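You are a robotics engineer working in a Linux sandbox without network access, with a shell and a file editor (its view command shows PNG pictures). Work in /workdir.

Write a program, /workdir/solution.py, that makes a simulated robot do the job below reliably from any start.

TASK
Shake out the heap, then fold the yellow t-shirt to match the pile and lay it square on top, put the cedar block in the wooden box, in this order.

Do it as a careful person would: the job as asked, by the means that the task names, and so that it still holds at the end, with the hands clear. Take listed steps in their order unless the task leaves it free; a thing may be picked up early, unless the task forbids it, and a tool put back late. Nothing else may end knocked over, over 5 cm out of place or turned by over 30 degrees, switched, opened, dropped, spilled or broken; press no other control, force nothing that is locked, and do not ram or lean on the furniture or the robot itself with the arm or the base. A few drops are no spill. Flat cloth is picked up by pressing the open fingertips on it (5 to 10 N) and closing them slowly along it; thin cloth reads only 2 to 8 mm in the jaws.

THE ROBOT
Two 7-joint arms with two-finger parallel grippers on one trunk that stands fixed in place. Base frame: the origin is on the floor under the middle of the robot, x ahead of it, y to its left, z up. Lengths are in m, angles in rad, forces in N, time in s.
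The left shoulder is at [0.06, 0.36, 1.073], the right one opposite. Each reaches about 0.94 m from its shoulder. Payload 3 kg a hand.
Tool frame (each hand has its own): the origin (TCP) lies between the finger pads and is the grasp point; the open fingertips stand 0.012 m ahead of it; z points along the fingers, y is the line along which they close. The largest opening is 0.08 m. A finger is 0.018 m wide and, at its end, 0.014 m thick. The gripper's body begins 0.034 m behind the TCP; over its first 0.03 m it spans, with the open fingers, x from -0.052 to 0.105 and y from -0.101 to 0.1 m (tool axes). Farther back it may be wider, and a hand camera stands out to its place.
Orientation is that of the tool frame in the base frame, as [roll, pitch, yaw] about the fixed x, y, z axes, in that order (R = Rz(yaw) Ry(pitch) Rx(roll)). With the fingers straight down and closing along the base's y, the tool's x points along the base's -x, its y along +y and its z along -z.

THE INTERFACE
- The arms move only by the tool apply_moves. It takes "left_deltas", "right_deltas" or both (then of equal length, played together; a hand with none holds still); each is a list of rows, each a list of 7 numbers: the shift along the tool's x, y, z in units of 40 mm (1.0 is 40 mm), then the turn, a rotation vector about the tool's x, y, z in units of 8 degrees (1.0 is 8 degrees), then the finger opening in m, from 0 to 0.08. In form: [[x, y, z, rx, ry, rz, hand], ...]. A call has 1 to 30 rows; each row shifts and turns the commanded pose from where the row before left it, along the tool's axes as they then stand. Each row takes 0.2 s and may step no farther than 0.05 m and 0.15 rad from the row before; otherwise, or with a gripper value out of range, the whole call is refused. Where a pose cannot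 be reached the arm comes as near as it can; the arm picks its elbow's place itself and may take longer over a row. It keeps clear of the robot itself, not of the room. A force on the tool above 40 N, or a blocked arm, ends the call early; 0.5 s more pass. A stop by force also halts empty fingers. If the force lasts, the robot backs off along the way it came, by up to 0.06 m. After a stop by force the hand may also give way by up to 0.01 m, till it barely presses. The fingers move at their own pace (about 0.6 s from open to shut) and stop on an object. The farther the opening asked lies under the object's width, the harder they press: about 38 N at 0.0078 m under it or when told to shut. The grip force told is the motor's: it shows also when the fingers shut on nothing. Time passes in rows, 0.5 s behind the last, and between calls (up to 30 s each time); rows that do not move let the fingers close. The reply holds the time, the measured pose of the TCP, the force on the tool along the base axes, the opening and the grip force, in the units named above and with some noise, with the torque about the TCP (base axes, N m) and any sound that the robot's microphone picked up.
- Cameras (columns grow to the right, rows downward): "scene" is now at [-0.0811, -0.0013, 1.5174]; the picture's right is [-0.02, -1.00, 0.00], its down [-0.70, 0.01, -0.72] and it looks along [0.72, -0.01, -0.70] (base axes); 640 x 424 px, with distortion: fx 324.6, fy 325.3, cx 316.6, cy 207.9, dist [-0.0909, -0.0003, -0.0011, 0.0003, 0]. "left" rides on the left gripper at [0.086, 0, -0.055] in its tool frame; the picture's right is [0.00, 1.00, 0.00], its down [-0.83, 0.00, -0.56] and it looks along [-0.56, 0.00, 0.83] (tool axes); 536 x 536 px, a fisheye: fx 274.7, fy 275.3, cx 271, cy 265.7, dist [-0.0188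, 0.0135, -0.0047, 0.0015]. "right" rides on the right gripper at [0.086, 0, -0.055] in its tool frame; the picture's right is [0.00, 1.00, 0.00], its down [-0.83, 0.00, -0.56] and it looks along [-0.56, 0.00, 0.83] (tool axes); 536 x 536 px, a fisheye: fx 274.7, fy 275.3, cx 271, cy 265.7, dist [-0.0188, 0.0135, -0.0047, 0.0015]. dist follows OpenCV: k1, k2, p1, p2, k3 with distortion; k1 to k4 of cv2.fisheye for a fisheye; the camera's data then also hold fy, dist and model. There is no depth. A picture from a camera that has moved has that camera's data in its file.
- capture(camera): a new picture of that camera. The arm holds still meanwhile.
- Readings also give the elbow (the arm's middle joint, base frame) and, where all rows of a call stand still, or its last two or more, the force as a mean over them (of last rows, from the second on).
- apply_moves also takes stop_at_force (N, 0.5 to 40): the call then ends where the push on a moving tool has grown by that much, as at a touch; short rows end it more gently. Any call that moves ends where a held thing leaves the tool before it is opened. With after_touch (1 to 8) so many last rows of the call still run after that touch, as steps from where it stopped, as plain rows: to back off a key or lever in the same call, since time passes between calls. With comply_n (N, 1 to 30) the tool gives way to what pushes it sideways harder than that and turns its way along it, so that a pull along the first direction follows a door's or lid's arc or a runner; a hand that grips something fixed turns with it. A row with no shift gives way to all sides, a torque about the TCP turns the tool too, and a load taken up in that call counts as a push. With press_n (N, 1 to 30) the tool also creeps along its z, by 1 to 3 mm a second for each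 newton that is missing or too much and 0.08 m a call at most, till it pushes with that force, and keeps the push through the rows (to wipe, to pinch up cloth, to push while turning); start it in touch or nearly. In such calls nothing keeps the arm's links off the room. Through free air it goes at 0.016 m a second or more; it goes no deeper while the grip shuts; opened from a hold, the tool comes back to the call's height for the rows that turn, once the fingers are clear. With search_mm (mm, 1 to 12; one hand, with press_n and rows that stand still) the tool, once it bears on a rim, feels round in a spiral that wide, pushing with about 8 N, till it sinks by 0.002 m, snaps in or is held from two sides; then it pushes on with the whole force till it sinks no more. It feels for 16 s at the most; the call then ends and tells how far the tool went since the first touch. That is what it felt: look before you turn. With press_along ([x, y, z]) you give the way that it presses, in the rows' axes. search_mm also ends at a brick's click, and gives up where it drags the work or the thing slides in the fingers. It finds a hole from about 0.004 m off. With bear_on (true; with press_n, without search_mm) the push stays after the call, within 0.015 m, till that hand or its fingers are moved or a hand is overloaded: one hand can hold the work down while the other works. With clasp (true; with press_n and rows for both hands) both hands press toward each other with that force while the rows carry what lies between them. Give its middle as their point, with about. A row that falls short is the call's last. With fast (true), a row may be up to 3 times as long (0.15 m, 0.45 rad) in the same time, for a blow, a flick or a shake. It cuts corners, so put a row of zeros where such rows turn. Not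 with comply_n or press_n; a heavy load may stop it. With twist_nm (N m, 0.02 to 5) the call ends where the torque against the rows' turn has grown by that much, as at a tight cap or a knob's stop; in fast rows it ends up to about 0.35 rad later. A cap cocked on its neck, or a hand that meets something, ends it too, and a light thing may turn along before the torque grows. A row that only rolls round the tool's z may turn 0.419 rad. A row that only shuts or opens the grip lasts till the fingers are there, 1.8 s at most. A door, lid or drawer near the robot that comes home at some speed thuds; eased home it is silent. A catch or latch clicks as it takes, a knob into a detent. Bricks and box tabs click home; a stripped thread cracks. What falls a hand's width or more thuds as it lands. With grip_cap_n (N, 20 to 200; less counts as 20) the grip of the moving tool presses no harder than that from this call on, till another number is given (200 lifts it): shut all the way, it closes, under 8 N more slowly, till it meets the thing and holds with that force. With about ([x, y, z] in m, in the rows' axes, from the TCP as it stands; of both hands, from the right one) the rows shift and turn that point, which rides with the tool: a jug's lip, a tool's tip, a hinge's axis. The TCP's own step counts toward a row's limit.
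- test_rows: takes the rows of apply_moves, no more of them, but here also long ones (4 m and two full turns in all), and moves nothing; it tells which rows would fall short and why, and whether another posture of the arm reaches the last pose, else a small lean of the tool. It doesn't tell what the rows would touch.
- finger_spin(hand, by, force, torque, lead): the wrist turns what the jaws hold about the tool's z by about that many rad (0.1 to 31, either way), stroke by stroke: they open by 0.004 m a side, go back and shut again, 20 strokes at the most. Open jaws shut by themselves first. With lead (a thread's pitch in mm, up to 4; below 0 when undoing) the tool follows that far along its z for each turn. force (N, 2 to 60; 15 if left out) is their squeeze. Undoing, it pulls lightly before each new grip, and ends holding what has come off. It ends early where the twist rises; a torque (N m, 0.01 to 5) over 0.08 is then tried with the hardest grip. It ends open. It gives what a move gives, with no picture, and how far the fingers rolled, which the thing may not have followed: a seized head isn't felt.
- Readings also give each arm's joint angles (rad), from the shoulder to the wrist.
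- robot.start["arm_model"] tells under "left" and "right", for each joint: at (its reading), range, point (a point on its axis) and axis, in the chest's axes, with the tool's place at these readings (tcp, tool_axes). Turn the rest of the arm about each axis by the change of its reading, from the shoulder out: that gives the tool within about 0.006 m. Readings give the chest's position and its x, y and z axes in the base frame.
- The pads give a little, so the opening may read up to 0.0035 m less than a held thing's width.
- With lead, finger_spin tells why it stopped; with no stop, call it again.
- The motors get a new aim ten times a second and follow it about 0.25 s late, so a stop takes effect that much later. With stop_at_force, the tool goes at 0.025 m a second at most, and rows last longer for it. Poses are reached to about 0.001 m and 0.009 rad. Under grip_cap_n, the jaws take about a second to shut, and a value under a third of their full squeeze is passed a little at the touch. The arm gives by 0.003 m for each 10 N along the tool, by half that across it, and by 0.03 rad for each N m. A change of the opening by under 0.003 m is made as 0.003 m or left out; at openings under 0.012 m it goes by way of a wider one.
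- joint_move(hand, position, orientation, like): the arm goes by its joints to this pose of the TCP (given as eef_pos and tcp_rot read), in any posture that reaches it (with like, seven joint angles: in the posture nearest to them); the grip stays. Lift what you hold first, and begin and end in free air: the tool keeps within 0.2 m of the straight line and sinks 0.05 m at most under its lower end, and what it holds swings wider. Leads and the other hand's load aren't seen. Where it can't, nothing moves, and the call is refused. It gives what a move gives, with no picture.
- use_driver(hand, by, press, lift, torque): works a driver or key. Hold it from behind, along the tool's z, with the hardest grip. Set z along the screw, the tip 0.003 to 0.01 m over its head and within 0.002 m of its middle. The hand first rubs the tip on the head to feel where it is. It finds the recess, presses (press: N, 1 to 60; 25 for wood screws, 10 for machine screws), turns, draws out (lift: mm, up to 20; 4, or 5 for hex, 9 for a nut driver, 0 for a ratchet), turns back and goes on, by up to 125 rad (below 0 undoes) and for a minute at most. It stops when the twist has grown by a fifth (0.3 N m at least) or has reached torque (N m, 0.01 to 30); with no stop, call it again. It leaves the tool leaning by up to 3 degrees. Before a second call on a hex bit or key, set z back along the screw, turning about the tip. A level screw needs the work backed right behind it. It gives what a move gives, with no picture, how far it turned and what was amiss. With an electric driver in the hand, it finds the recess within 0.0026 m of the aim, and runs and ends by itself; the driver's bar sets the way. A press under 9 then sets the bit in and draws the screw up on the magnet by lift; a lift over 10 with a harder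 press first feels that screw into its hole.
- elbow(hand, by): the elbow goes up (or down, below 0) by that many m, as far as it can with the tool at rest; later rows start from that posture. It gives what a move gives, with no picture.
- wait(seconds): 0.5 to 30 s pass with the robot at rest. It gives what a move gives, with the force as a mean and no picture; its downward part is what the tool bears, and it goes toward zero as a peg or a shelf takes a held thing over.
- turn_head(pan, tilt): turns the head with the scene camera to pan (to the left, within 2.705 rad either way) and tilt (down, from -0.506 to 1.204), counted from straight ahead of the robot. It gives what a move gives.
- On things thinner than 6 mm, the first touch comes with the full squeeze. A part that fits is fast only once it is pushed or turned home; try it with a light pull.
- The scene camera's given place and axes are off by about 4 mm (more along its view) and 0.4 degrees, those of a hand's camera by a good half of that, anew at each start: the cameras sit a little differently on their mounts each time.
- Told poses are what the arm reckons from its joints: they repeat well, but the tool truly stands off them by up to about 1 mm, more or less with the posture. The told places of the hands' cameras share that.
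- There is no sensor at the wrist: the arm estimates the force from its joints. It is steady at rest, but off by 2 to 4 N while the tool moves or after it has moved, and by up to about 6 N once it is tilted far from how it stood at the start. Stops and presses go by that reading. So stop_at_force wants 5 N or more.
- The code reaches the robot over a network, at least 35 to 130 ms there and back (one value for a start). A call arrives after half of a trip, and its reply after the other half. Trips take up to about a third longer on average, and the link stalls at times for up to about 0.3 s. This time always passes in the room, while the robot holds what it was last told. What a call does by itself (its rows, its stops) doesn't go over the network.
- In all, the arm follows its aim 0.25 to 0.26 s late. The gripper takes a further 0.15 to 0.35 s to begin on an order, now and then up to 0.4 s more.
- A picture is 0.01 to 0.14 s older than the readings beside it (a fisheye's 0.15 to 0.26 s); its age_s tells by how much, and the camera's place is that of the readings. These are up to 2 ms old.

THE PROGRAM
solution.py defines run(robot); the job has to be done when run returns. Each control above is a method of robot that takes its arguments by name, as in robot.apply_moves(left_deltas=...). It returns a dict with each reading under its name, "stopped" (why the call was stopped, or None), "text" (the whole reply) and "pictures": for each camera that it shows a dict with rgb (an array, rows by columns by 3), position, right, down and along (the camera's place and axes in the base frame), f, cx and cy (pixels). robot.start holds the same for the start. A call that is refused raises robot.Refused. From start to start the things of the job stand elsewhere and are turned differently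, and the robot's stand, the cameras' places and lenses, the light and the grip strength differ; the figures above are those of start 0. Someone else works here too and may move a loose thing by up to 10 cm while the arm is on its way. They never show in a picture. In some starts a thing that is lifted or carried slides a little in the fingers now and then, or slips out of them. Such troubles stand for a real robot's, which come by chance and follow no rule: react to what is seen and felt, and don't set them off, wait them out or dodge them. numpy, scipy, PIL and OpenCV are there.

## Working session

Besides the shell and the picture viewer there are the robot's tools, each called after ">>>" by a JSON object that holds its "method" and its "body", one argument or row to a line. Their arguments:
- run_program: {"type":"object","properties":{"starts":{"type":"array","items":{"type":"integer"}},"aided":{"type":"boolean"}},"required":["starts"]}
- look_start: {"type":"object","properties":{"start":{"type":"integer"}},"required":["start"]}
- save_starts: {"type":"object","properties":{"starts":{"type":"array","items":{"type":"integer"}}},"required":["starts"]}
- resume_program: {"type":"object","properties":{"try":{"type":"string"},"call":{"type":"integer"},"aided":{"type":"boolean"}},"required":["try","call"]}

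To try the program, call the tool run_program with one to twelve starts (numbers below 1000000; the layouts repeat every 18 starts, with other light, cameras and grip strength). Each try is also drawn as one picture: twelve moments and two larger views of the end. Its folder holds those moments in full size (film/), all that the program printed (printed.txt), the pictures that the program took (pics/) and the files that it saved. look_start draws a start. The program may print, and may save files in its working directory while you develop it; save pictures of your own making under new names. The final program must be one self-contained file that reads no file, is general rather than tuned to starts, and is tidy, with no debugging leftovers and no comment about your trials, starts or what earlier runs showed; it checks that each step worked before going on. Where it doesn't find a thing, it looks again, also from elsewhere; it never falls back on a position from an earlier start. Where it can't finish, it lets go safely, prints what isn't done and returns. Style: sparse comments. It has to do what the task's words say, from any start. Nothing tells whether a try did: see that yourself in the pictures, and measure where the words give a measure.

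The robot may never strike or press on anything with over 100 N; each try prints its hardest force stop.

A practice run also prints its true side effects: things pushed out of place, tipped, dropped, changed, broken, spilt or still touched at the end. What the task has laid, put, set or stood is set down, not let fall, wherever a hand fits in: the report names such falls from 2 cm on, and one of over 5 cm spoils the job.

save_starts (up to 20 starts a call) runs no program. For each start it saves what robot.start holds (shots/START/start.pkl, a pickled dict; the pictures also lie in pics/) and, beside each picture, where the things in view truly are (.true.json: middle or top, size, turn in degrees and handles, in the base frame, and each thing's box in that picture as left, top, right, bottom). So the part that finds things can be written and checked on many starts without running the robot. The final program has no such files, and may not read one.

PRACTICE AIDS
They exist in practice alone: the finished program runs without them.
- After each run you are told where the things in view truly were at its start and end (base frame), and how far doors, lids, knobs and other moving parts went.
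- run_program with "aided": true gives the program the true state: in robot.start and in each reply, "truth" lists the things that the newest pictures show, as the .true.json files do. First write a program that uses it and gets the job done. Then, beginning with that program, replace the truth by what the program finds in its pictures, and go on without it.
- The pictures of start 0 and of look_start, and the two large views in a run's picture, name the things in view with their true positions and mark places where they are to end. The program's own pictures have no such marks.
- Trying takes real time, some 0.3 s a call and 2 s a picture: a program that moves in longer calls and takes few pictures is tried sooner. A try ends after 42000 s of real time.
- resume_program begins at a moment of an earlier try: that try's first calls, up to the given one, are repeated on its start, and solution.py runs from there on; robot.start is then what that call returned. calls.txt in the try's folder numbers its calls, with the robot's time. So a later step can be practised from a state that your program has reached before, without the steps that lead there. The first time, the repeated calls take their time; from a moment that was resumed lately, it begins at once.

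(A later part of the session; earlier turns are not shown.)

```bash
cd /workdir; ls; ls dev runs; cat dev/base.py
```

```text
__pycache__
dev
pics
runs
shots
solution.py
start0
dev:
base.py
colors.py
dbg.py
e1.py
e2.py
e3.py
ex.py
ik.py
mk.sh
mont.py
top.py

runs:
002_start1
003_start3
004_start0
004_start2
004_start3
004_start4
005_start13
005_start14
005_start3
005_start4
005_start7
005_start8
005_start9
006_start3
007_start3
from collections import namedtuple

import cv2
import numpy as np
from scipy import ndimage, optimize
from scipy.spatial.transform import Rotation

HANDS = ("left", "right")
SIDE = {"left": 1, "right": -1}
OTHER = {"left": "right", "right": "left"}
SHOULDER = {"left": np.array([0.06, 0.36, 1.073]), "right": np.array([0.06, -0.36, 1.073])}
DOWN = np.diag([-1.0, 1.0, -1.0])
UP = np.array([0.0, 0.0, 1.0])


def vec(*a):
    return np.array(a, float)


def unit(v):
    return np.asarray(v, float) / max(np.linalg.norm(v), 1e-9)


def heading(v):
    return float(np.degrees(np.arctan2(v[1], v[0])))


def toward(degrees):
    return vec(np.cos(np.radians(degrees)), np.sin(np.radians(degrees)))


def wrap(degrees):
    return (degrees + 180.0) % 360.0 - 180.0


def tool(yaw, lean):
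    """Fingers down and turned by yaw, then tipped toward lean (x, y), by its length in degrees."""
    tip = Rotation.from_rotvec(np.radians(vec(lean[1], -lean[0], 0.0)))
    return (tip * Rotation.from_euler("z", yaw, degrees=True)).as_matrix() @ DOWN


def stretch(hand, point, lean):
    """Distance from the shoulder to the wrist."""
    z, d = tool(0.0, lean)[:, 2], point - SHOULDER[hand]
    return np.hypot(d @ z - 0.207, np.linalg.norm(d - (d @ z) * z) - 0.088)


def within_reach(hand, point, lean):
    """Tips the fingers outward as far as needed, and failing that draws the point in."""
    out = unit((point - SHOULDER[hand])[:2])
    options = [lean + out * extra for extra in np.arange(0.0, max(70.0 - lean @ out, 1.0), 0.5)]
    for option in options:
        if stretch(hand, point, option) <= 0.70:
            return point, option
    best = min(options, key=lambda option: stretch(hand, point, option))
    return point - vec(1, 0, 0) * 1.3 * max(stretch(hand, point, best) - 0.708, 0.0), best


def wrist_room(hand, point, yaw):
    """Degrees left to the nearer stop of the last joint."""
    turn = SIDE[hand] * (yaw - heading(point - SHOULDER[hand]))
    return min(turn + 208.0, 118.0 - turn)


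Pose = namedtuple("Pose", "at yaw lean jaw", defaults=(None,) * 4)


class View:
    """A picture with its camera."""

    def __init__(self, picture):
        self.rgb = np.ascontiguousarray(picture["rgb"], np.uint8)
        self.pos = np.array(picture["position"], float)
        self.axes = np.array([picture[k] for k in ("right", "down", "along")], float)
        self.f = vec(picture["f"], picture.get("fy", picture["f"]))
        self.c = vec(picture["cx"], picture["cy"])
        self.dist = np.array(picture.get("dist", [0] * 5), float)
        self.fisheye = picture.get("model") == "fisheye"

    def project(self, points):
        q = (np.asarray(points, float) - self.pos) @ self.axes.T
        x, y, z, d = q[..., 0], q[..., 1], q[..., 2], self.dist
        if self.fisheye:
            r = np.hypot(x, y) + 1e-12
            t = np.arctan2(r, z)
            s = t * (1 + d[0] * t**2 + d[1] * t**4 + d[2] * t**6 + d[3] * t**8) / r
            u, v, seen = x * s, y * s, t < 1.25
        else:
            x, y = x / np.maximum(z, 1e-6), y / np.maximum(z, 1e-6)
            r2 = np.minimum(x * x + y * y, 9.0)
            s = 1 + d[0] * r2 + d[1] * r2**2 + d[4] * r2**3
            u = x * s + 2 * d[2] * x * y + d[3] * (r2 + 2 * x * x)
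            v = y * s + d[2] * (r2 + 2 * y * y) + 2 * d[3] * x * y
            seen = r2 < 2.6
        return np.where(seen[..., None], np.stack([u, v], -1) * self.f + self.c, -1e4)

    def rays(self, pixels):
        pixels = np.asarray(pixels, float)
        p = (pixels.reshape(-1, 1, 2) - self.c) / self.f
        if self.fisheye:
            n = cv2.fisheye.undistortPoints(p, np.eye(3), self.dist[:4])
        else:
            n = cv2.undistortPointsIter(p, np.eye(3), self.dist, None, None, (3, 30, 1e-9))
        d = np.concatenate([n[:, 0], np.ones((len(n), 1))], 1) @ self.axes
        return (d / np.linalg.norm(d, axis=1, keepdims=True)).reshape(pixels.shape[:-1] + (3,))

    def on_plane(self, pixels, level, normal=UP):
        d = self.rays(pixels)
        return self.pos + d * ((level - self.pos @ normal) / (d @ normal))[..., None]

    def sample(self, points, image=None):
        px = self.project(points).astype(np.float32)
        return cv2.remap(self.rgb if image is None else image, px[..., 0], px[..., 1], cv2.INTER_LINEAR)


class Arms:
    """Moves in the base frame on top of the robot's row interface."""

    def __init__(self, robot):
        self.robot = robot
        self.state = dict(robot.start)
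        self.aim = {h: self.measured(h, 0.08 if self.width(h) > 0.07 else 0.0) for h in HANDS}

    def pos(self, hand):
        return np.array(self.state[hand + "_eef_pos"], float)

    def axes(self, hand):
        return Rotation.from_euler("xyz", self.state[hand + "_tcp_rot"]).as_matrix()

    def width(self, hand):
        return self.state[hand + "_gripper_width"]

    def force(self, hand):
        return np.array(self.state[hand + "_wrist_force"], float)

    def measured(self, hand, jaw):
        axes = self.axes(hand)
        lean = unit(axes[:2, 2]) * np.degrees(np.arccos(np.clip(-axes[2, 2], -1, 1)))
        middle = heading(self.pos(hand) - SHOULDER[hand]) - 45.0 * SIDE[hand]
        yaw = heading((tool(0.0, lean) @ DOWN).T @ -axes[:, 0])
        return Pose(self.pos(hand), middle + wrap(yaw - middle), lean, jaw)

    def call(self, name, **args):
        self.state = {**self.state, **getattr(self.robot, name)(**args)}
        return self.state

    def look(self, camera):
        return View(self.call("capture", camera=camera)["pictures"][camera])

    def plan(self, legs, step, turn):
        hands = [h for h in HANDS if any(h in leg for leg in legs)]
        now = {h: self.aim[h]._replace(at=self.pos(h)) for h in hands}
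        path = []
        for leg in legs:
            goal = {h: Pose(*(a if b is None else b for a, b in zip(now[h], leg.get(h, Pose())))) for h in hands}
            count = max([leg.get("rows", 1)] + [np.linalg.norm(goal[h].at - now[h].at) / leg.get("step", step) for h in hands]
                        + [np.hypot(goal[h].yaw - now[h].yaw, np.linalg.norm(goal[h].lean - now[h].lean)) / turn for h in hands])
            count = int(np.ceil(count - 1e-6))
            for k in range(1, count + 1):
                path.append({h: Pose(*(a + (b - a) * k / count for a, b in zip(now[h][:3], goal[h][:3])), goal[h].jaw)
                             for h in hands})
            now = goal
        return path

    def rows(self, path, longest, widest):
        """Rows for each hand, and for each row the index of the pose that it heads for."""
        now = {h: (self.pos(h), self.axes(h)) for h in path[0]}
        rows, index = {h: [] for h in now}, []
        for i, poses in enumerate(path):
            moves = {}
            for h, pose in poses.items():
                at, lean = within_reach(h, pose.at, pose.lean)
                moves[h] = at - now[h][0], Rotation.from_matrix(now[h][1].T @ tool(pose.yaw, lean)).as_rotvec()
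            parts = int(np.ceil(max(max(np.linalg.norm(s) / longest, np.linalg.norm(t) / widest) for s, t in moves.values())))
            parts = max(parts, 1)
            for _ in range(parts):
                index.append(i)
                for h, (shift, turn) in moves.items():
                    at, axes = now[h]
                    row = (*(axes.T @ shift / parts / 0.04), *(np.degrees(turn) / parts / 8), poses[h].jaw)
                    rows[h].append([float(v) for v in row])
                    now[h] = at + shift / parts, axes @ Rotation.from_rotvec(turn / parts).as_matrix()
        return rows, index

    def go(self, *legs, step=0.045, **options):
        """Straight legs, each {hand: Pose}, where None keeps a value. Returns why the move stopped, if it did."""
        scale = 3 if options.get("fast") else 1
        path = self.plan(legs, step, 7.5 * scale)
        for _ in range(8):
            rows, index = self.rows(path, 0.0495 * scale, 0.148 * scale)
            count = int(np.ceil(len(index) / np.ceil(len(index) / 30)))
            last = index[count - 1]
            self.call("apply_moves", **{h + "_deltas": r[:count] for h, r in rows.items()}, **options)
            if self.state["stopped"]:
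                self.aim.update({h: self.measured(h, pose.jaw) for h, pose in path[last].items()})
                return self.state["stopped"]
            off = [max(np.linalg.norm(within_reach(h, p.at, p.lean)[0] - self.pos(h)) for h, p in poses.items())
                   for poses in path[:last + 1]]
            if off[last] > 0.02 and "press_n" not in options:
                last = int(np.argmin(off))
            elif count < len(index) and index[count] == last:
                last -= 1
            if last >= 0:
                self.aim.update(path[last])
            path = path[last + 1:]
            if not path:
                return None
        return "out of reach"
```

```bash
cd /workdir; cat dev/dbg.py dev/mk.sh dev/mont.py dev/top.py dev/ik.py; cat dev/e3.py; cat dev/ex.py
```

```text
import time, builtins
T0 = time.time()


def print(*a, **k):
    with open("log.txt", "a") as f:
        builtins.print(*a, file=f)


def say(arms, tag=""):
    s = arms.state
    print(tag, "real=%.0f" % (time.time() - T0), "t=%.1f" % s["time_s"], *["%s p=%s w=%.4f F=%s" % (h[0], np.round(arms.pos(h), 3).tolist(), arms.width(h), np.round(arms.force(h), 1).tolist()) for h in HANDS], "stop=", s["stopped"], flush=True)


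def truth(arms, name="yellow t-shirt"):
    for t in arms.state.get("truth", {}).get("things", []) if isinstance(arms.state.get("truth"), dict) else arms.state.get("truth", []):
        if t["name"] == name and "centre" in t:
            return t


def start_no():
    import os, re
    return int(re.search(r"start(\d+)", os.getcwd()).group(1))


def shot(arms, tag, cams=("scene",)):
    for c in cams:
        v = arms.look(c)
        cv2.imwrite("v_%s_%s.png" % (tag, c), v.rgb[:, :, ::-1])
        import json
        json.dump({k: (np.asarray(x).tolist() if k != "model" else x) for k, x in arms.state["pictures"][c].items() if k != "rgb"}, open("v_%s_%s.json" % (tag, c), "w"))
        t = truth(arms)
        if t:
            arms.tt = t
    t = getattr(arms, "tt", None)
    if t:
        print("  #", tag, {k: t[k] for k in ("own_corners", "neck", "lies_open", "top_z") if k in t}, flush=True)
    return t


def run_no():
    import os
    return int(os.path.basename(os.getcwd()).split("_")[0])
#!/bin/bash
cd /workdir; cat dev/base.py dev/dbg.py "$@" > solution.py; python3 -m py_compile solution.py
import sys,glob,cv2,numpy as np
# usage: mont.py out cols scale file...   (file[@x0,y0,x1,y1])
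out,cols,h=sys.argv[1],int(sys.argv[2]),int(sys.argv[3]); ims=[]
for a in sys.argv[4:]:
    pat,*crop=a.split('@')
    for f in sorted(glob.glob(pat)):
        im=cv2.imread(f)
        if crop:
            x0,y0,x1,y1=map(int,crop[0].split(',')); im=im[y0:y1,x0:x1]
        im=cv2.resize(im,(int(im.shape[1]*h/im.shape[0]),h),interpolation=cv2.INTER_CUBIC if h>im.shape[0] else cv2.INTER_AREA)
        p=f.split('/'); lab=(p[1] if len(p)>2 else '')+' '+p[-1][:-4]
        cv2.putText(im,lab,(3,12),0,0.42,(0,0,0),3); cv2.putText(im,lab,(3,12),0,0.42,(255,255,255),1)
        ims.append(im)
rows=[np.hstack(ims[i:i+cols]) for i in range(0,len(ims),cols)]
W=max(r.shape[1] for r in rows)
cv2.imwrite('pics/'+out+'.png',np.vstack([np.pad(r,((0,0),(0,W-r.shape[1]),(0,0))) for r in rows]))
import sys,json,cv2,numpy as np
sys.path.insert(0,'/workdir/dev')
from base import *
def load(f):
    d=json.load(open(f[:-4]+'.json')); d['rgb']=cv2.imread(f)[:,:,::-1]; return View(d)
def ortho(v,x0,x1,y0,y1,z=0.733,res=0.001,grid=True):
    xs=np.arange(x1,x0,-res); ys=np.arange(y1,y0,-res)
    P=np.stack([*np.meshgrid(xs,ys,indexing='ij'),np.full((len(xs),len(ys)),z)],-1)
    im=v.sample(P)[:,:,::-1].copy()
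    if grid:
        for x in np.arange(np.ceil(x0*10)/10,x1,0.1):
            r=int(round((x1-x)/res)); cv2.putText(im,'%.1f'%x,(0,r+4),0,0.4,(255,0,0),1)
            for y in np.arange(np.ceil(y0*10)/10,y1,0.1):
                c=int(round((y1-y)/res)); cv2.drawMarker(im,(c,r),(255,0,0),0,7,1)
        for y in np.arange(np.ceil(y0*10)/10,y1,0.1):
            cv2.putText(im,'%.1f'%y,(int((y1-y)/res)-12,len(xs)-4),0,0.4,(255,0,0),1)
    return im
if __name__=='__main__':
    out=sys.argv[1]; x0,x1,y0,y1,z,res=map(float,sys.argv[2].split(','))
    cv2.imwrite('pics/'+out+'.png',ortho(load(sys.argv[3]),x0,x1,y0,y1,z,res))
import pickle, numpy as np
from scipy.spatial.transform import Rotation
from scipy.optimize import least_squares
M = pickle.load(open('/workdir/shots/0/start.pkl','rb'))['arm_model']
CH = np.array([0,0,1.073])
def fk(hand,q,full=False):
    m=M[hand]; R=np.eye(3); t=np.zeros(3); pts=[]
    for i in range(7):
        a=np.array(m['axis'][i]); p=np.array(m['point'][i])
        pts.append(R@p+t+CH)
        Ri=Rotation.from_rotvec(a/np.linalg.norm(a)*(q[i]-m['at'][i])).as_matrix()
        t=R@(p-Ri@p)+t; R=R@Ri
    P=R@np.array(m['tcp'])+t+CH; A=R@np.array(m['tool_axes']).T
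    return (P,A,np.array(pts)) if full else (P,A)
def ik(hand,p,R,q0=None,w=0.01):
    m=M[hand]; q0=np.array(m['at'] if q0 is None else q0); rg=np.array(m['range'])
    def f(q,w):
        P,A=fk(hand,q)
        return np.r_[(P-p),0.3*Rotation.from_matrix(A@R.T).as_rotvec(),w*(q-q0)]
    r=least_squares(f,np.clip(q0,rg[:,0]+.03,rg[:,1]-.03),bounds=(rg[:,0]+.02,rg[:,1]-.02),args=(w,))
    r=least_squares(f,r.x,bounds=(rg[:,0]+.02,rg[:,1]-.02),args=(1e-4,))
    e=f(r.x,0)
    return r.x,np.linalg.norm(e[:3]),np.linalg.norm(e[3:6])/0.3

def run(robot):
    A = Arms(robot)
    v = run_no() % 3
    print("variant", v, time.strftime("%H:%M:%S"))
    yc, edge = 0.09, 0.54

    def both(x, z, h, w=0.0, yaw=90):
        out = {}
        for hand, s in SIDE.items():
            p = vec(x, yc + s * h, z)
            out[hand] = (p, leaned(hand, p, tool(-s * yaw)), w)
        return out
    h = 0.207
    A.go(both(edge + 0.04, 1.08, h), {**both(edge + 0.04, 1.01, h), "step": 0.03}, both(edge + 0.27, 0.80, h), both(edge + 0.27, 0.80, h, 0.05))
    say(A, "laid")
    A.go(both(edge + 0.22, 0.9, h, 0.05), both(edge + 0.02, 1.0, 0.17, 0.05, 0), step=0.09, fast=True)
    t = shot(A, "1laid", ("scene", "left"))
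    oc = np.array(t["own_corners"])
    hem = {"left": oc[:2][np.argmax(oc[:2, 1])], "right": oc[:2][np.argmin(oc[:2, 1])]}
    grips = {}
    for hand, s in SIDE.items():
        if v == 0:
            grips[hand] = (hem[hand] + vec(0.012, -s * 0.015, 0), tool(-s * 90), 0.04)
        elif v == 1:
            grips[hand] = (hem[hand] + vec(0.02, -s * 0.005, 0), tool(0), 0.04)
        else:
            grips[hand] = (hem[hand] + vec(0.015, -s * 0.055, 0), tool(-s * 90), 0.05)
    pinch(A, grips)
    A.go({hand: (A.pos(hand) + 0.05 * UP,) for hand in HANDS})
    shot(A, "2held", ("scene", "left", "right"))
    yc = (A.pos("left")[1] + A.pos("right")[1]) / 2
    h = (A.pos("left")[1] - A.pos("right")[1]) / 2
    yaw = 0 if v == 1 else 90
    A.go(both(edge + 0.1, 1.0, h, yaw=yaw), both(edge + 0.05, 1.22, h, yaw=yaw), step=0.07, fast=True)
    shot(A, "3hang", ("scene",))
    shake2(A)
    shot(A, "4shaken", ("scene",))
    A.go(both(edge + 0.33, 1.22, h, yaw=yaw), both(edge + 0.33, 1.12, h, yaw=yaw), both(edge + 0.0, 0.80, h, yaw=yaw))
    say(A, "laid2")
    shot(A, "5down", ("scene",))
    A.go(both(edge + 0.0, 0.76, h, yaw=yaw), both(edge + 0.0, 0.76, h, 0.04, yaw=yaw))
    A.go(both(edge - 0.02, 0.85, h, 0.04, yaw=yaw), {"left": (vec(0.72, 0.1, 1.1), tool(0, 30), 0.08), "right": (vec(0.4, -0.4, 1.1), tool(0, 20), 0.08)}, step=0.09, fast=True)
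    say(A, "end")
    shot(A, "6end", ("scene", "left"))

TZ = 0.73
SIDE = {"left": 1, "right": -1}


def leaned(hand, p, R, limit=0.775):
    d = (p - SHOULDER[hand]) * vec(1, 1, 0)
    angle = np.interp(np.linalg.norm(d), [limit - 0.03, limit + 0.05, limit + 0.09], [0, 25, 42])
    return rot(np.cross(d, UP), angle) @ R


def pinch(A, grips, press=7, tag="pinch", top=0.018):
    """grips: {hand: (point, axes, opening)}"""
    A.go({h: (vec(p[0], p[1], TZ + 0.08), R, w) for h, (p, R, w) in grips.items()},
         {**{h: (vec(p[0], p[1], TZ + top),) for h, (p, R, w) in grips.items()}, "step": 0.035})
    say(A, tag + "-down")
    A.play({h: [(A.pos(h), A.axes(h), w)] * 3 + [(A.pos(h), A.axes(h), 0.0)] for h, (p, R, w) in grips.items()}, press_n=press)
    say(A, tag + "-shut")


def shake2(A, n=2, amp=0.1):
    paths = {}
    for h in HANDS:
        p, R = A.pos(h), A.axes(h)
        paths[h] = [(p + amp * UP, R, 0.0), (p, R, 0.0)] * n
    A.play(paths, fast=True)
    say(A, "shake")
```

View /workdir/start0/pics/000_scene.png

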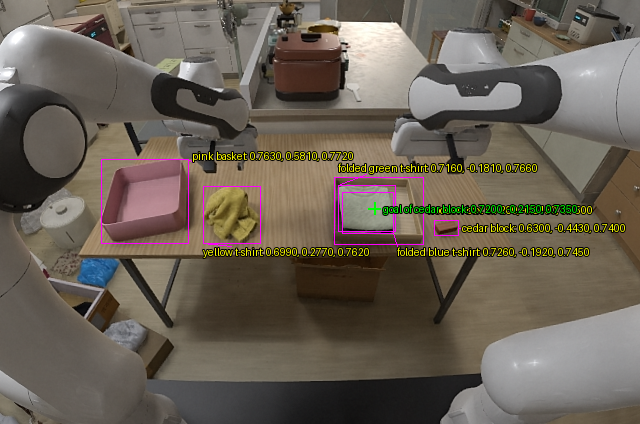

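```bash
cd /workdir; ls pics; ls runs/005_start3 runs/006_start3 runs/007_start3 runs/004_start0; cat runs/005_start3/log.txt; cat dev/e2.py
```

```text
a.png
b.png
m.png
m2.png
montage.png
runs/004_start0:
calls.txt
film
film.png
pics
printed.txt
solution.py

runs/005_start3:
calls.txt
film
film.png
pics
printed.txt
solution.py
v_1up_scene.png
v_2shaken_right.png
v_2shaken_scene.png
v_3spread_scene.png
v_4out_scene.png
v_5end_left.png
v_5end_scene.png
v_airat19_right.png

runs/006_start3:
calls.txt
film
film.png
log.txt
pics
printed.txt
solution.py
v_1laid_left.json
v_1laid_left.png
v_1laid_scene.json
v_1laid_scene.png
v_2held_left.json
v_2held_left.png
v_2held_right.json
v_2held_right.png
v_2held_scene.json
v_2held_scene.png
v_3hang_scene.json
v_3hang_scene.png
v_4shaken_scene.json
v_4shaken_scene.png
v_5down_scene.json
v_5down_scene.png
v_6end_left.json
v_6end_left.png
v_6end_scene.json
v_6end_scene.png

runs/007_start3:
calls.txt
film
film.png
log.txt
pics
printed.txt
solution.py
v_1laid_left.json
v_1laid_left.png
v_1laid_scene.json
v_1laid_scene.png
v_2held_left.json
v_2held_left.png
v_2held_right.json
v_2held_right.png
v_2held_scene.json
v_2held_scene.png
v_3hang_scene.json
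v_3hang_scene.png
v_4shaken_scene.json
v_4shaken_scene.png
v_5down_scene.json
v_5down_scene.png
v_6end_left.json
v_6end_left.png
v_6end_scene.json
v_6end_scene.png

TZ = 0.73
SIDE = {"left": 1, "right": -1}


def pinch(A, hand, p, R, w=0.05):
    A.go({hand: (vec(p[0], p[1], TZ + 0.10), R, w)}, {hand: (vec(p[0], p[1], TZ + 0.017),), "step": 0.035})
    say(A, "pinch-down")
    q = A.pos(hand)
    A.play({hand: [(q, R, w)] * 3 + [(q, R, x) for x in np.linspace(w, 0, 5)[1:]]}, press_n=7)
    say(A, "pinch-shut")


def shake(A, hand, n=3, amp=0.12):
    p, R = A.pos(hand), A.axes(hand)
    path = []
    for i in range(n):
        path += [(p - amp * UP, R, 0.0), (p - amp * UP, R, 0.0), (p, R, 0.0), (p, R, 0.0)]
    A.play({hand: path}, fast=True)
    say(A, "shake")


def air_take(A, hand, p):
    s = SIDE[hand]
    R = tool(-75 * s, 60)
    z = R[:, 2]
    back = unit(vec(z[0], z[1], 0))
    A.go({hand: (p - 0.14 * back, R, 0.08)}, {hand: (p + 0.005 * back,), "step": 0.04}, step=0.048)
    say(A, "air-at")
    shot(A, "airat%d" % A.state["time_s"], (hand,))
    A.go({hand: (None, None, 0.0)})
    say(A, "air-shut")


def run(robot):
    A = Arms(robot)
    n = start_no()
    t = A.tt = truth(A)
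    c = vec(*t["centre"])
    oc = np.array(t["own_corners"])
    A.call("turn_head", pan=0.0, tilt=0.65)
    A.go({"right": (vec(0.36, -0.33, 1.0), tool(70, 30), 0.08), "left": (vec(c[0] - 0.05, c[1], 0.93), tool(0))})
    held = None
    if n in (9, 7):
        A.go({"left": (vec(c[0], c[1], 0.815), tool(0), 0.05)}, {"left": (None, None, 0.0)})
        say(A, "top")
    else:
        held = 2 if oc[2][0] < oc[3][0] else 3
        d = unit((c - oc[held]) * vec(1, 1, 0))
        pinch(A, "left", oc[held] + 0.018 * d, tool(np.degrees(np.arctan2(d[1], d[0])) - 90), 0.05)
    hang = vec(0.42, 0.06, 1.42)
    A.go({"left": (A.pos("left") + 0.35 * UP,)}, {"left": (hang, tool(-75, 0))}, step=0.09, fast=True)
    say(A, "up")
    shot(A, "1up")
    shake(A, "left")
    A.call("wait", seconds=0.5)
    t = shot(A, "2shaken", ("scene", "right"))
    oc = np.array(t["own_corners"])
    print("dist", np.linalg.norm(oc - A.pos("left"), axis=1))
    if n in (3, 4):
        k = 5 - held
    elif n == 13:
        k = int(np.argmax(oc[:2, 2]))
    else:
        k = int(np.argmin(oc[:, 2]))
    print("take", k)
    p = oc[k] + 0.025 * unit(A.pos("left") - oc[k])
    span = np.linalg.norm(p - A.pos("left"))
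    air_take(A, "right", p)
    mid = vec(0.45, 0.06, 1.2)
    A.go({"left": (mid + vec(0, span * 0.35, 0.12), tool(-85, 0)), "right": (mid + vec(0, -span * 0.35, -0.12), tool(85, 20))},
         {"left": (mid + vec(0, span * 0.49, 0), tool(-90, 0)), "right": (mid + vec(0, -span * 0.49, 0), tool(90, 0))})
    say(A, "spread")
    shot(A, "3spread", ("scene",))
    y = c[1] - 0.09
    h = span * 0.49
    lean = rot([0, 1, 0], -30)

    def both(x, z, L=np.eye(3), w=0.0):
        return {"left": (vec(x, y + h, z), L @ tool(-90), w), "right": (vec(x, y - h, z), L @ tool(90), w)}
    A.go(both(0.55, 1.2), both(0.82, 1.12, lean))
    say(A, "out")
    shot(A, "4out")
    A.go(both(0.78, 0.98, lean), both(0.56, 0.80))
    say(A, "laid")
    A.go(both(0.56, 0.80, w=0.05), both(0.50, 0.88, w=0.05))
    A.go({"left": (vec(0.55, 0.3, 1.15), tool(0, 20), 0.08), "right": (vec(0.4, -0.4, 1.1), tool(0, 20), 0.08)}, step=0.09, fast=True)
    say(A, "end")
    shot(A, "5end", ("scene", "left"))cat: runs/005_start3/log.txt: No such file or directory
```

```bash
cd /workdir; python3 dev/mont.py m 4 330 runs/005_start3/v_2shaken_scene.png@120,0,520,330 runs/005_start3/v_3spread_scene.png@120,0,520,330 runs/006_start3/v_1laid_scene.png@120,80,440,330 runs/006_start3/v_1laid_left.png runs/006_start3/v_3hang_scene.png@120,0,520,330 runs/006_start3/v_4shaken_scene.png@120,0,520,330 runs/006_start3/v_6end_left.png runs/007_start3/v_6end_left.png runs/005_start3/v_5end_left.png runs/005_start13/v_3spread_scene.png@120,0,520,330 runs/005_start8/v_3spread_scene.png@120,0,520,330 runs/005_start13/v_5end_left.png; cat runs/006_start3/log.txt | head -30
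```

```text
variant 0 03:23:16
laid real=881 t=29.2 l p=[0.81, 0.298, 0.8] w=0.0503 F=[-0.9, -0.2, 1.2] r p=[0.81, -0.112, 0.801] w=0.0500 F=[-0.1, -0.5, -0.9] stop= None
  # 1laid {'own_corners': [[0.6, -0.058, 0.731], [0.628, 0.257, 0.732], [0.77, 0.296, 0.736], [0.819, -0.141, 0.746]], 'neck': [0.752, 0.088, 0.736], 'lies_open': 0.64, 'top_z': 0.763}
pinch-down real=913 t=36.3 l p=[0.64, 0.242, 0.749] w=0.0405 F=[-1.1, -0.5, 1.2] r p=[0.612, -0.042, 0.748] w=0.0399 F=[-0.4, -0.4, -0.5] stop= None
pinch-shut real=1144 t=42.5 l p=[0.64, 0.241, 0.747] w=0.0030 F=[0.1, 1.1, 7.4] r p=[0.613, -0.042, 0.746] w=0.0042 F=[-1.8, -0.2, 6.9] stop= None
  # 2held {'own_corners': [[0.611, -0.06, 0.744], [0.641, 0.254, 0.732], [0.765, 0.303, 0.736], [0.809, -0.143, 0.741]], 'neck': [0.732, 0.089, 0.736], 'lies_open': 0.57, 'top_z': 0.792}
  # 3hang {'own_corners': [[0.58, -0.059, 1.172], [0.573, 0.253, 1.147], [0.57, 0.275, 0.927], [0.575, -0.101, 0.928]], 'neck': [0.577, 0.118, 0.861], 'lies_open': 0.14, 'top_z': 1.221}
shake real=1314 t=48.5 l p=[0.59, 0.242, 1.22] w=0.0029 F=[-0.6, -0.9, 1.6] r p=[0.592, -0.04, 1.221] w=0.0042 F=[-0.3, 0.1, -0.8] stop= None
  # 4shaken {'own_corners': [[0.582, -0.059, 1.173], [0.574, 0.253, 1.147], [0.577, 0.267, 0.926], [0.572, -0.095, 0.927]], 'neck': [0.598, 0.117, 0.861], 'lies_open': 0.15, 'top_z': 1.222}
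laid2 real=1339 t=50.8 l p=[0.863, 0.242, 1.222] w=0.0029 F=[0.1, -1.0, 0.4] r p=[0.868, -0.043, 1.222] w=0.0040 F=[-2.6, -0.2, 0.2] stop= None
  # 5down {'own_corners': [[0.869, -0.052, 1.173], [0.852, 0.25, 1.147], [0.871, 0.257, 0.928], [0.896, -0.094, 0.937]], 'neck': [0.919, 0.109, 0.87], 'lies_open': 0.19, 'top_z': 1.226}
end real=1405 t=58.9 l p=[0.721, 0.099, 1.099] w=0.0798 F=[0.5, -0.2, -0.5] r p=[0.4, -0.4, 1.101] w=0.0798 F=[-1.1, 1.1, -0.8] stop= None
  # 6end {'own_corners': [[0.567, -0.062, 0.732], [0.566, 0.247, 0.732], [0.711, 0.26, 0.731], [0.703, -0.08, 0.731]], 'neck': [0.812, 0.115, 0.735], 'lies_open': 0.64, 'top_z': 0.77}
```

View /workdir/pics/m.png

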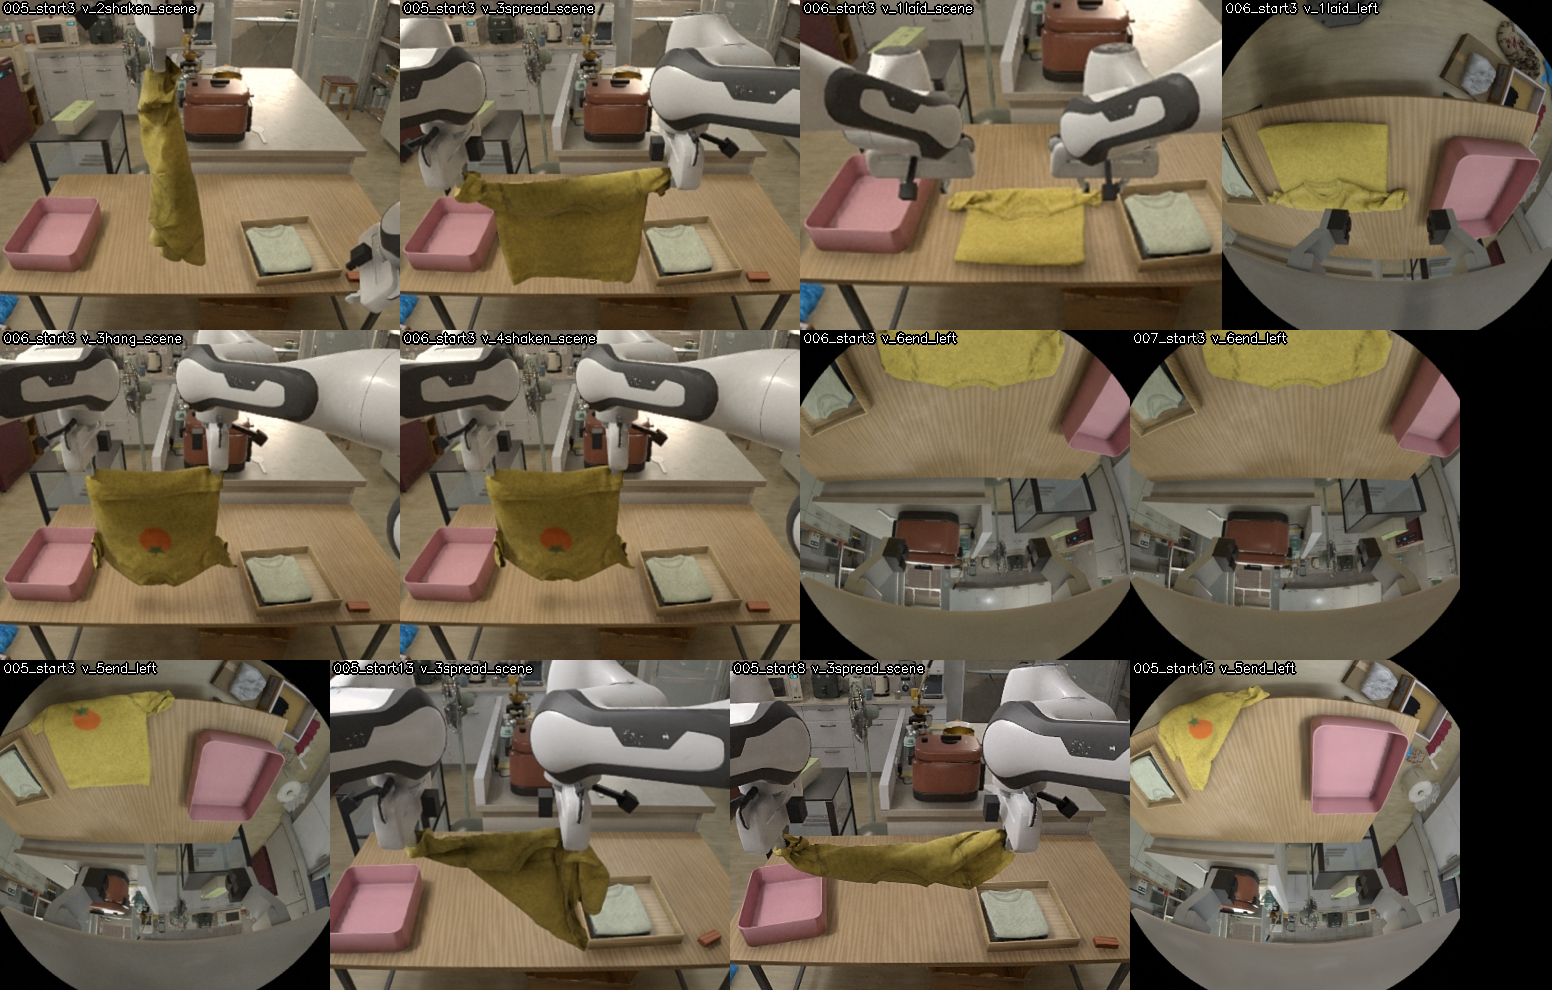

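```bash
cd /workdir; cat dev/colors.py; python3 dev/top.py a 0.5,0.95,-0.2,0.4,0.733,0.001 runs/006_start3/v_6end_left.png; python3 dev/top.py b 0.5,0.95,-0.2,0.4,0.733,0.001 runs/006_start3/v_1laid_left.png; python3 dev/mont.py m 2 600 pics/a.png pics/b.png; cat shots/3/pics/000_scene.true.json | head -80; cat runs/005_start3/printed.txt | head -40
```

```text
import sys,glob; sys.path.insert(0,'/workdir/dev')
from top import *
import json
np.set_printoptions(precision=2,suppress=True)
def lc(px):
    l=np.log(px.astype(float)+4); return np.stack([l[...,1]-l[...,0],l[...,2]-l[...,1]],-1)
for s in range(0,18,2):
  T={t['name']:t for t in json.load(open(f'shots/{s}/pics/000_scene.true.json'))['things'] if 'centre' in t}
  for c in ('scene','left'):
    v=load(f'shots/{s}/pics/000_{c}.png'); h=np.array(T['yellow t-shirt']['centre'])
    def patch(p,r=0.015): 
        g=np.linspace(-r,r,9); P=np.stack([*np.meshgrid(g,g),np.zeros((9,9))],-1)+p; return v.sample(P)
    tab=patch(h+[0,-0.22,-0.03],0.04); t=np.median(lc(tab),(0,1))
    o=[np.median(lc(patch(p,r)),(0,1))-t for p,r in ((h+[-0.03,0,0.03],.04),(np.array(T['folded green t-shirt']['centre'])+[0,0,.01],.03),(np.array(T['cedar block']['centre']),.008),(h+[0.05,0.3,0],.03))]
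    print(s,c,np.median(tab,(0,1)),t,lc(tab).std((0,1)),*o)
{"time_s": 0.0, "things": [{"name": "yellow t-shirt", "centre": [0.699, 0.177, 0.762], "corners": [[0.75, 0.278, 0.734], [0.582, 0.129, 0.738], [0.655, 0.079, 0.732], [0.799, 0.248, 0.734]], "top_z": 0.841, "own_corners": [[0.695, 0.256, 0.731], [0.704, 0.184, 0.731], [0.601, 0.128, 0.731], [0.776, 0.232, 0.731]], "lies_open": 0.2, "neck": [0.677, 0.093, 0.735], "box": [194, 197, 254, 244]}, {"name": "cedar block", "centre": [0.59, -0.517, 0.74], "size": [0.07, 0.032, 0.02], "yaw": -92.0, "tilt": 0, "foot_top_z": [0.73, 0.75], "box": [420, 210, 444, 223]}, {"name": "wooden box", "top": [0.719, -0.307, 0.735], "size": [0.264, 0.264], "yaw": -84.0}, {"name": "folded green t-shirt", "centre": [0.709, -0.274, 0.766], "size": [0.189, 0.229, 0.021], "yaw": -82.0, "tilt": 0, "foot_top_z": [0.756, 0.777], "box": [322, 174, 389, 222]}, {"name": "wooden box", "centre": [0.719, -0.307, 0.75], "size": [0.28, 0.28, 0.04], "yaw": -84.0, "tilt": 0, "foot_top_z": [0.73, 0.77], "box": [313, 162, 417, 237]}, {"name": "folded blue t-shirt", "centre": [0.722, -0.276, 0.745], "size": [0.189, 0.229, 0.021], "yaw": -85.0, "tilt": 0, "foot_top_z": [0.733, 0.757], "box": [326, 192, 388, 224]}]}pinch-down real=49 t=6.5 l p=[0.619, 0.137, 0.75] w=0.0498 F=[-2.5, -0.2, 10.6] r p=[0.36, -0.329, 1.0] w=0.0800 F=[-0.2, 1.1, -1.0] stop= None
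pinch-shut real=160 t=9.3 l p=[0.618, 0.137, 0.75] w=0.0032 F=[1.5, -1.0, 6.7] r p=[0.36, -0.329, 1.0] w=0.0800 F=[-0.5, 1.1, -0.9] stop= None
up real=232 t=11.8 l p=[0.424, 0.06, 1.419] w=0.0032 F=[-0.2, 0.0, 0.2] r p=[0.36, -0.33, 1.0] w=0.0800 F=[-0.3, 0.5, -0.3] stop= None
  # 1up {'own_corners': [[0.456, 0.058, 0.97], [0.377, 0.05, 1.128], [0.392, 0.062, 1.396], [0.4, -0.011, 0.98]], 'neck': [0.429, 0.082, 1.184], 'lies_open': 0.09, 'top_z': 1.429}
shake real=326 t=16.2 l p=[0.425, 0.06, 1.419] w=0.0032 F=[0.4, -0.7, 1.1] r p=[0.36, -0.33, 1.0] w=0.0800 F=[-0.6, 1.1, -1.6] stop= None
  # 2shaken {'own_corners': [[0.465, 0.081, 0.971], [0.385, 0.047, 1.127], [0.392, 0.059, 1.397], [0.43, 0.003, 0.977]], 'neck': [0.423, 0.09, 1.185], 'lies_open': 0.09, 'top_z': 1.429}
dist [0.45049322 0.29517544 0.03953909 0.44590284]
take 3
air-at real=396 t=19.8 l p=[0.424, 0.06, 1.419] w=0.0032 F=[0.3, -0.9, 1.3] r p=[0.43, 0.012, 1.002] w=0.0800 F=[-1.0, -0.2, -1.3] stop= None
  # airat19 {'own_corners': [[0.467, 0.094, 0.973], [0.385, 0.048, 1.127], [0.392, 0.058, 1.398], [0.434, 0.015, 0.975]], 'neck': [0.42, 0.093, 1.186], 'lies_open': 0.09, 'top_z': 1.429}
air-shut real=509 t=22.0 l p=[0.425, 0.06, 1.419] w=0.0032 F=[0.5, -0.7, 1.5] r p=[0.43, 0.011, 1.002] w=0.0036 F=[-0.9, 0.1, -1.3] stop= None
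spread real=633 t=24.4 l p=[0.45, 0.266, 1.201] w=0.0030 F=[-0.2, -1.0, 0.7] r p=[0.45, -0.148, 1.199] w=0.0036 F=[-0.3, 1.4, -1.5] stop= None
  # 3spread {'own_corners': [[0.445, -0.085, 0.906], [0.431, 0.211, 0.91], [0.42, 0.276, 1.182], [0.442, -0.173, 1.192]], 'neck': [0.459, 0.051, 1.106], 'lies_open': 0.17, 'top_z': 1.221}
out real=789 t=27.1 l p=[0.82, 0.295, 1.12] w=0.0030 F=[0.0, -0.4, 0.4] r p=[0.82, -0.116, 1.121] w=0.0036 F=[-2.6, 0.7, -1.0] stop= None
  # 4out {'own_corners': [[0.867, -0.057, 0.832], [0.883, 0.246, 0.834], [0.801, 0.305, 1.096], [0.817, -0.141, 1.111]], 'neck': [0.835, 0.082, 1.022], 'lies_open': 0.25, 'top_z': 1.141}
laid real=922 t=30.3 l p=[0.559, 0.291, 0.8] w=0.0030 F=[0.3, -0.4, 0.3] r p=[0.562, -0.118, 0.798] w=0.0036 F=[-2.3, -0.1, -0.6] stop= None
end real=1010 t=35.4 l p=[0.55, 0.299, 1.15] w=0.0800 F=[-0.2, -0.8, 0.2] r p=[0.399, -0.4, 1.1] w=0.0800 F=[-0.3, -0.9, -0.3] stop= None
  # 5end {'own_corners': [[0.823, -0.053, 0.732], [0.826, 0.244, 0.733], [0.539, 0.311, 0.731], [0.546, -0.129, 0.678]], 'neck': [0.61, 0.076, 0.732], 'lies_open': 0.71, 'top_z': 0.773}
```

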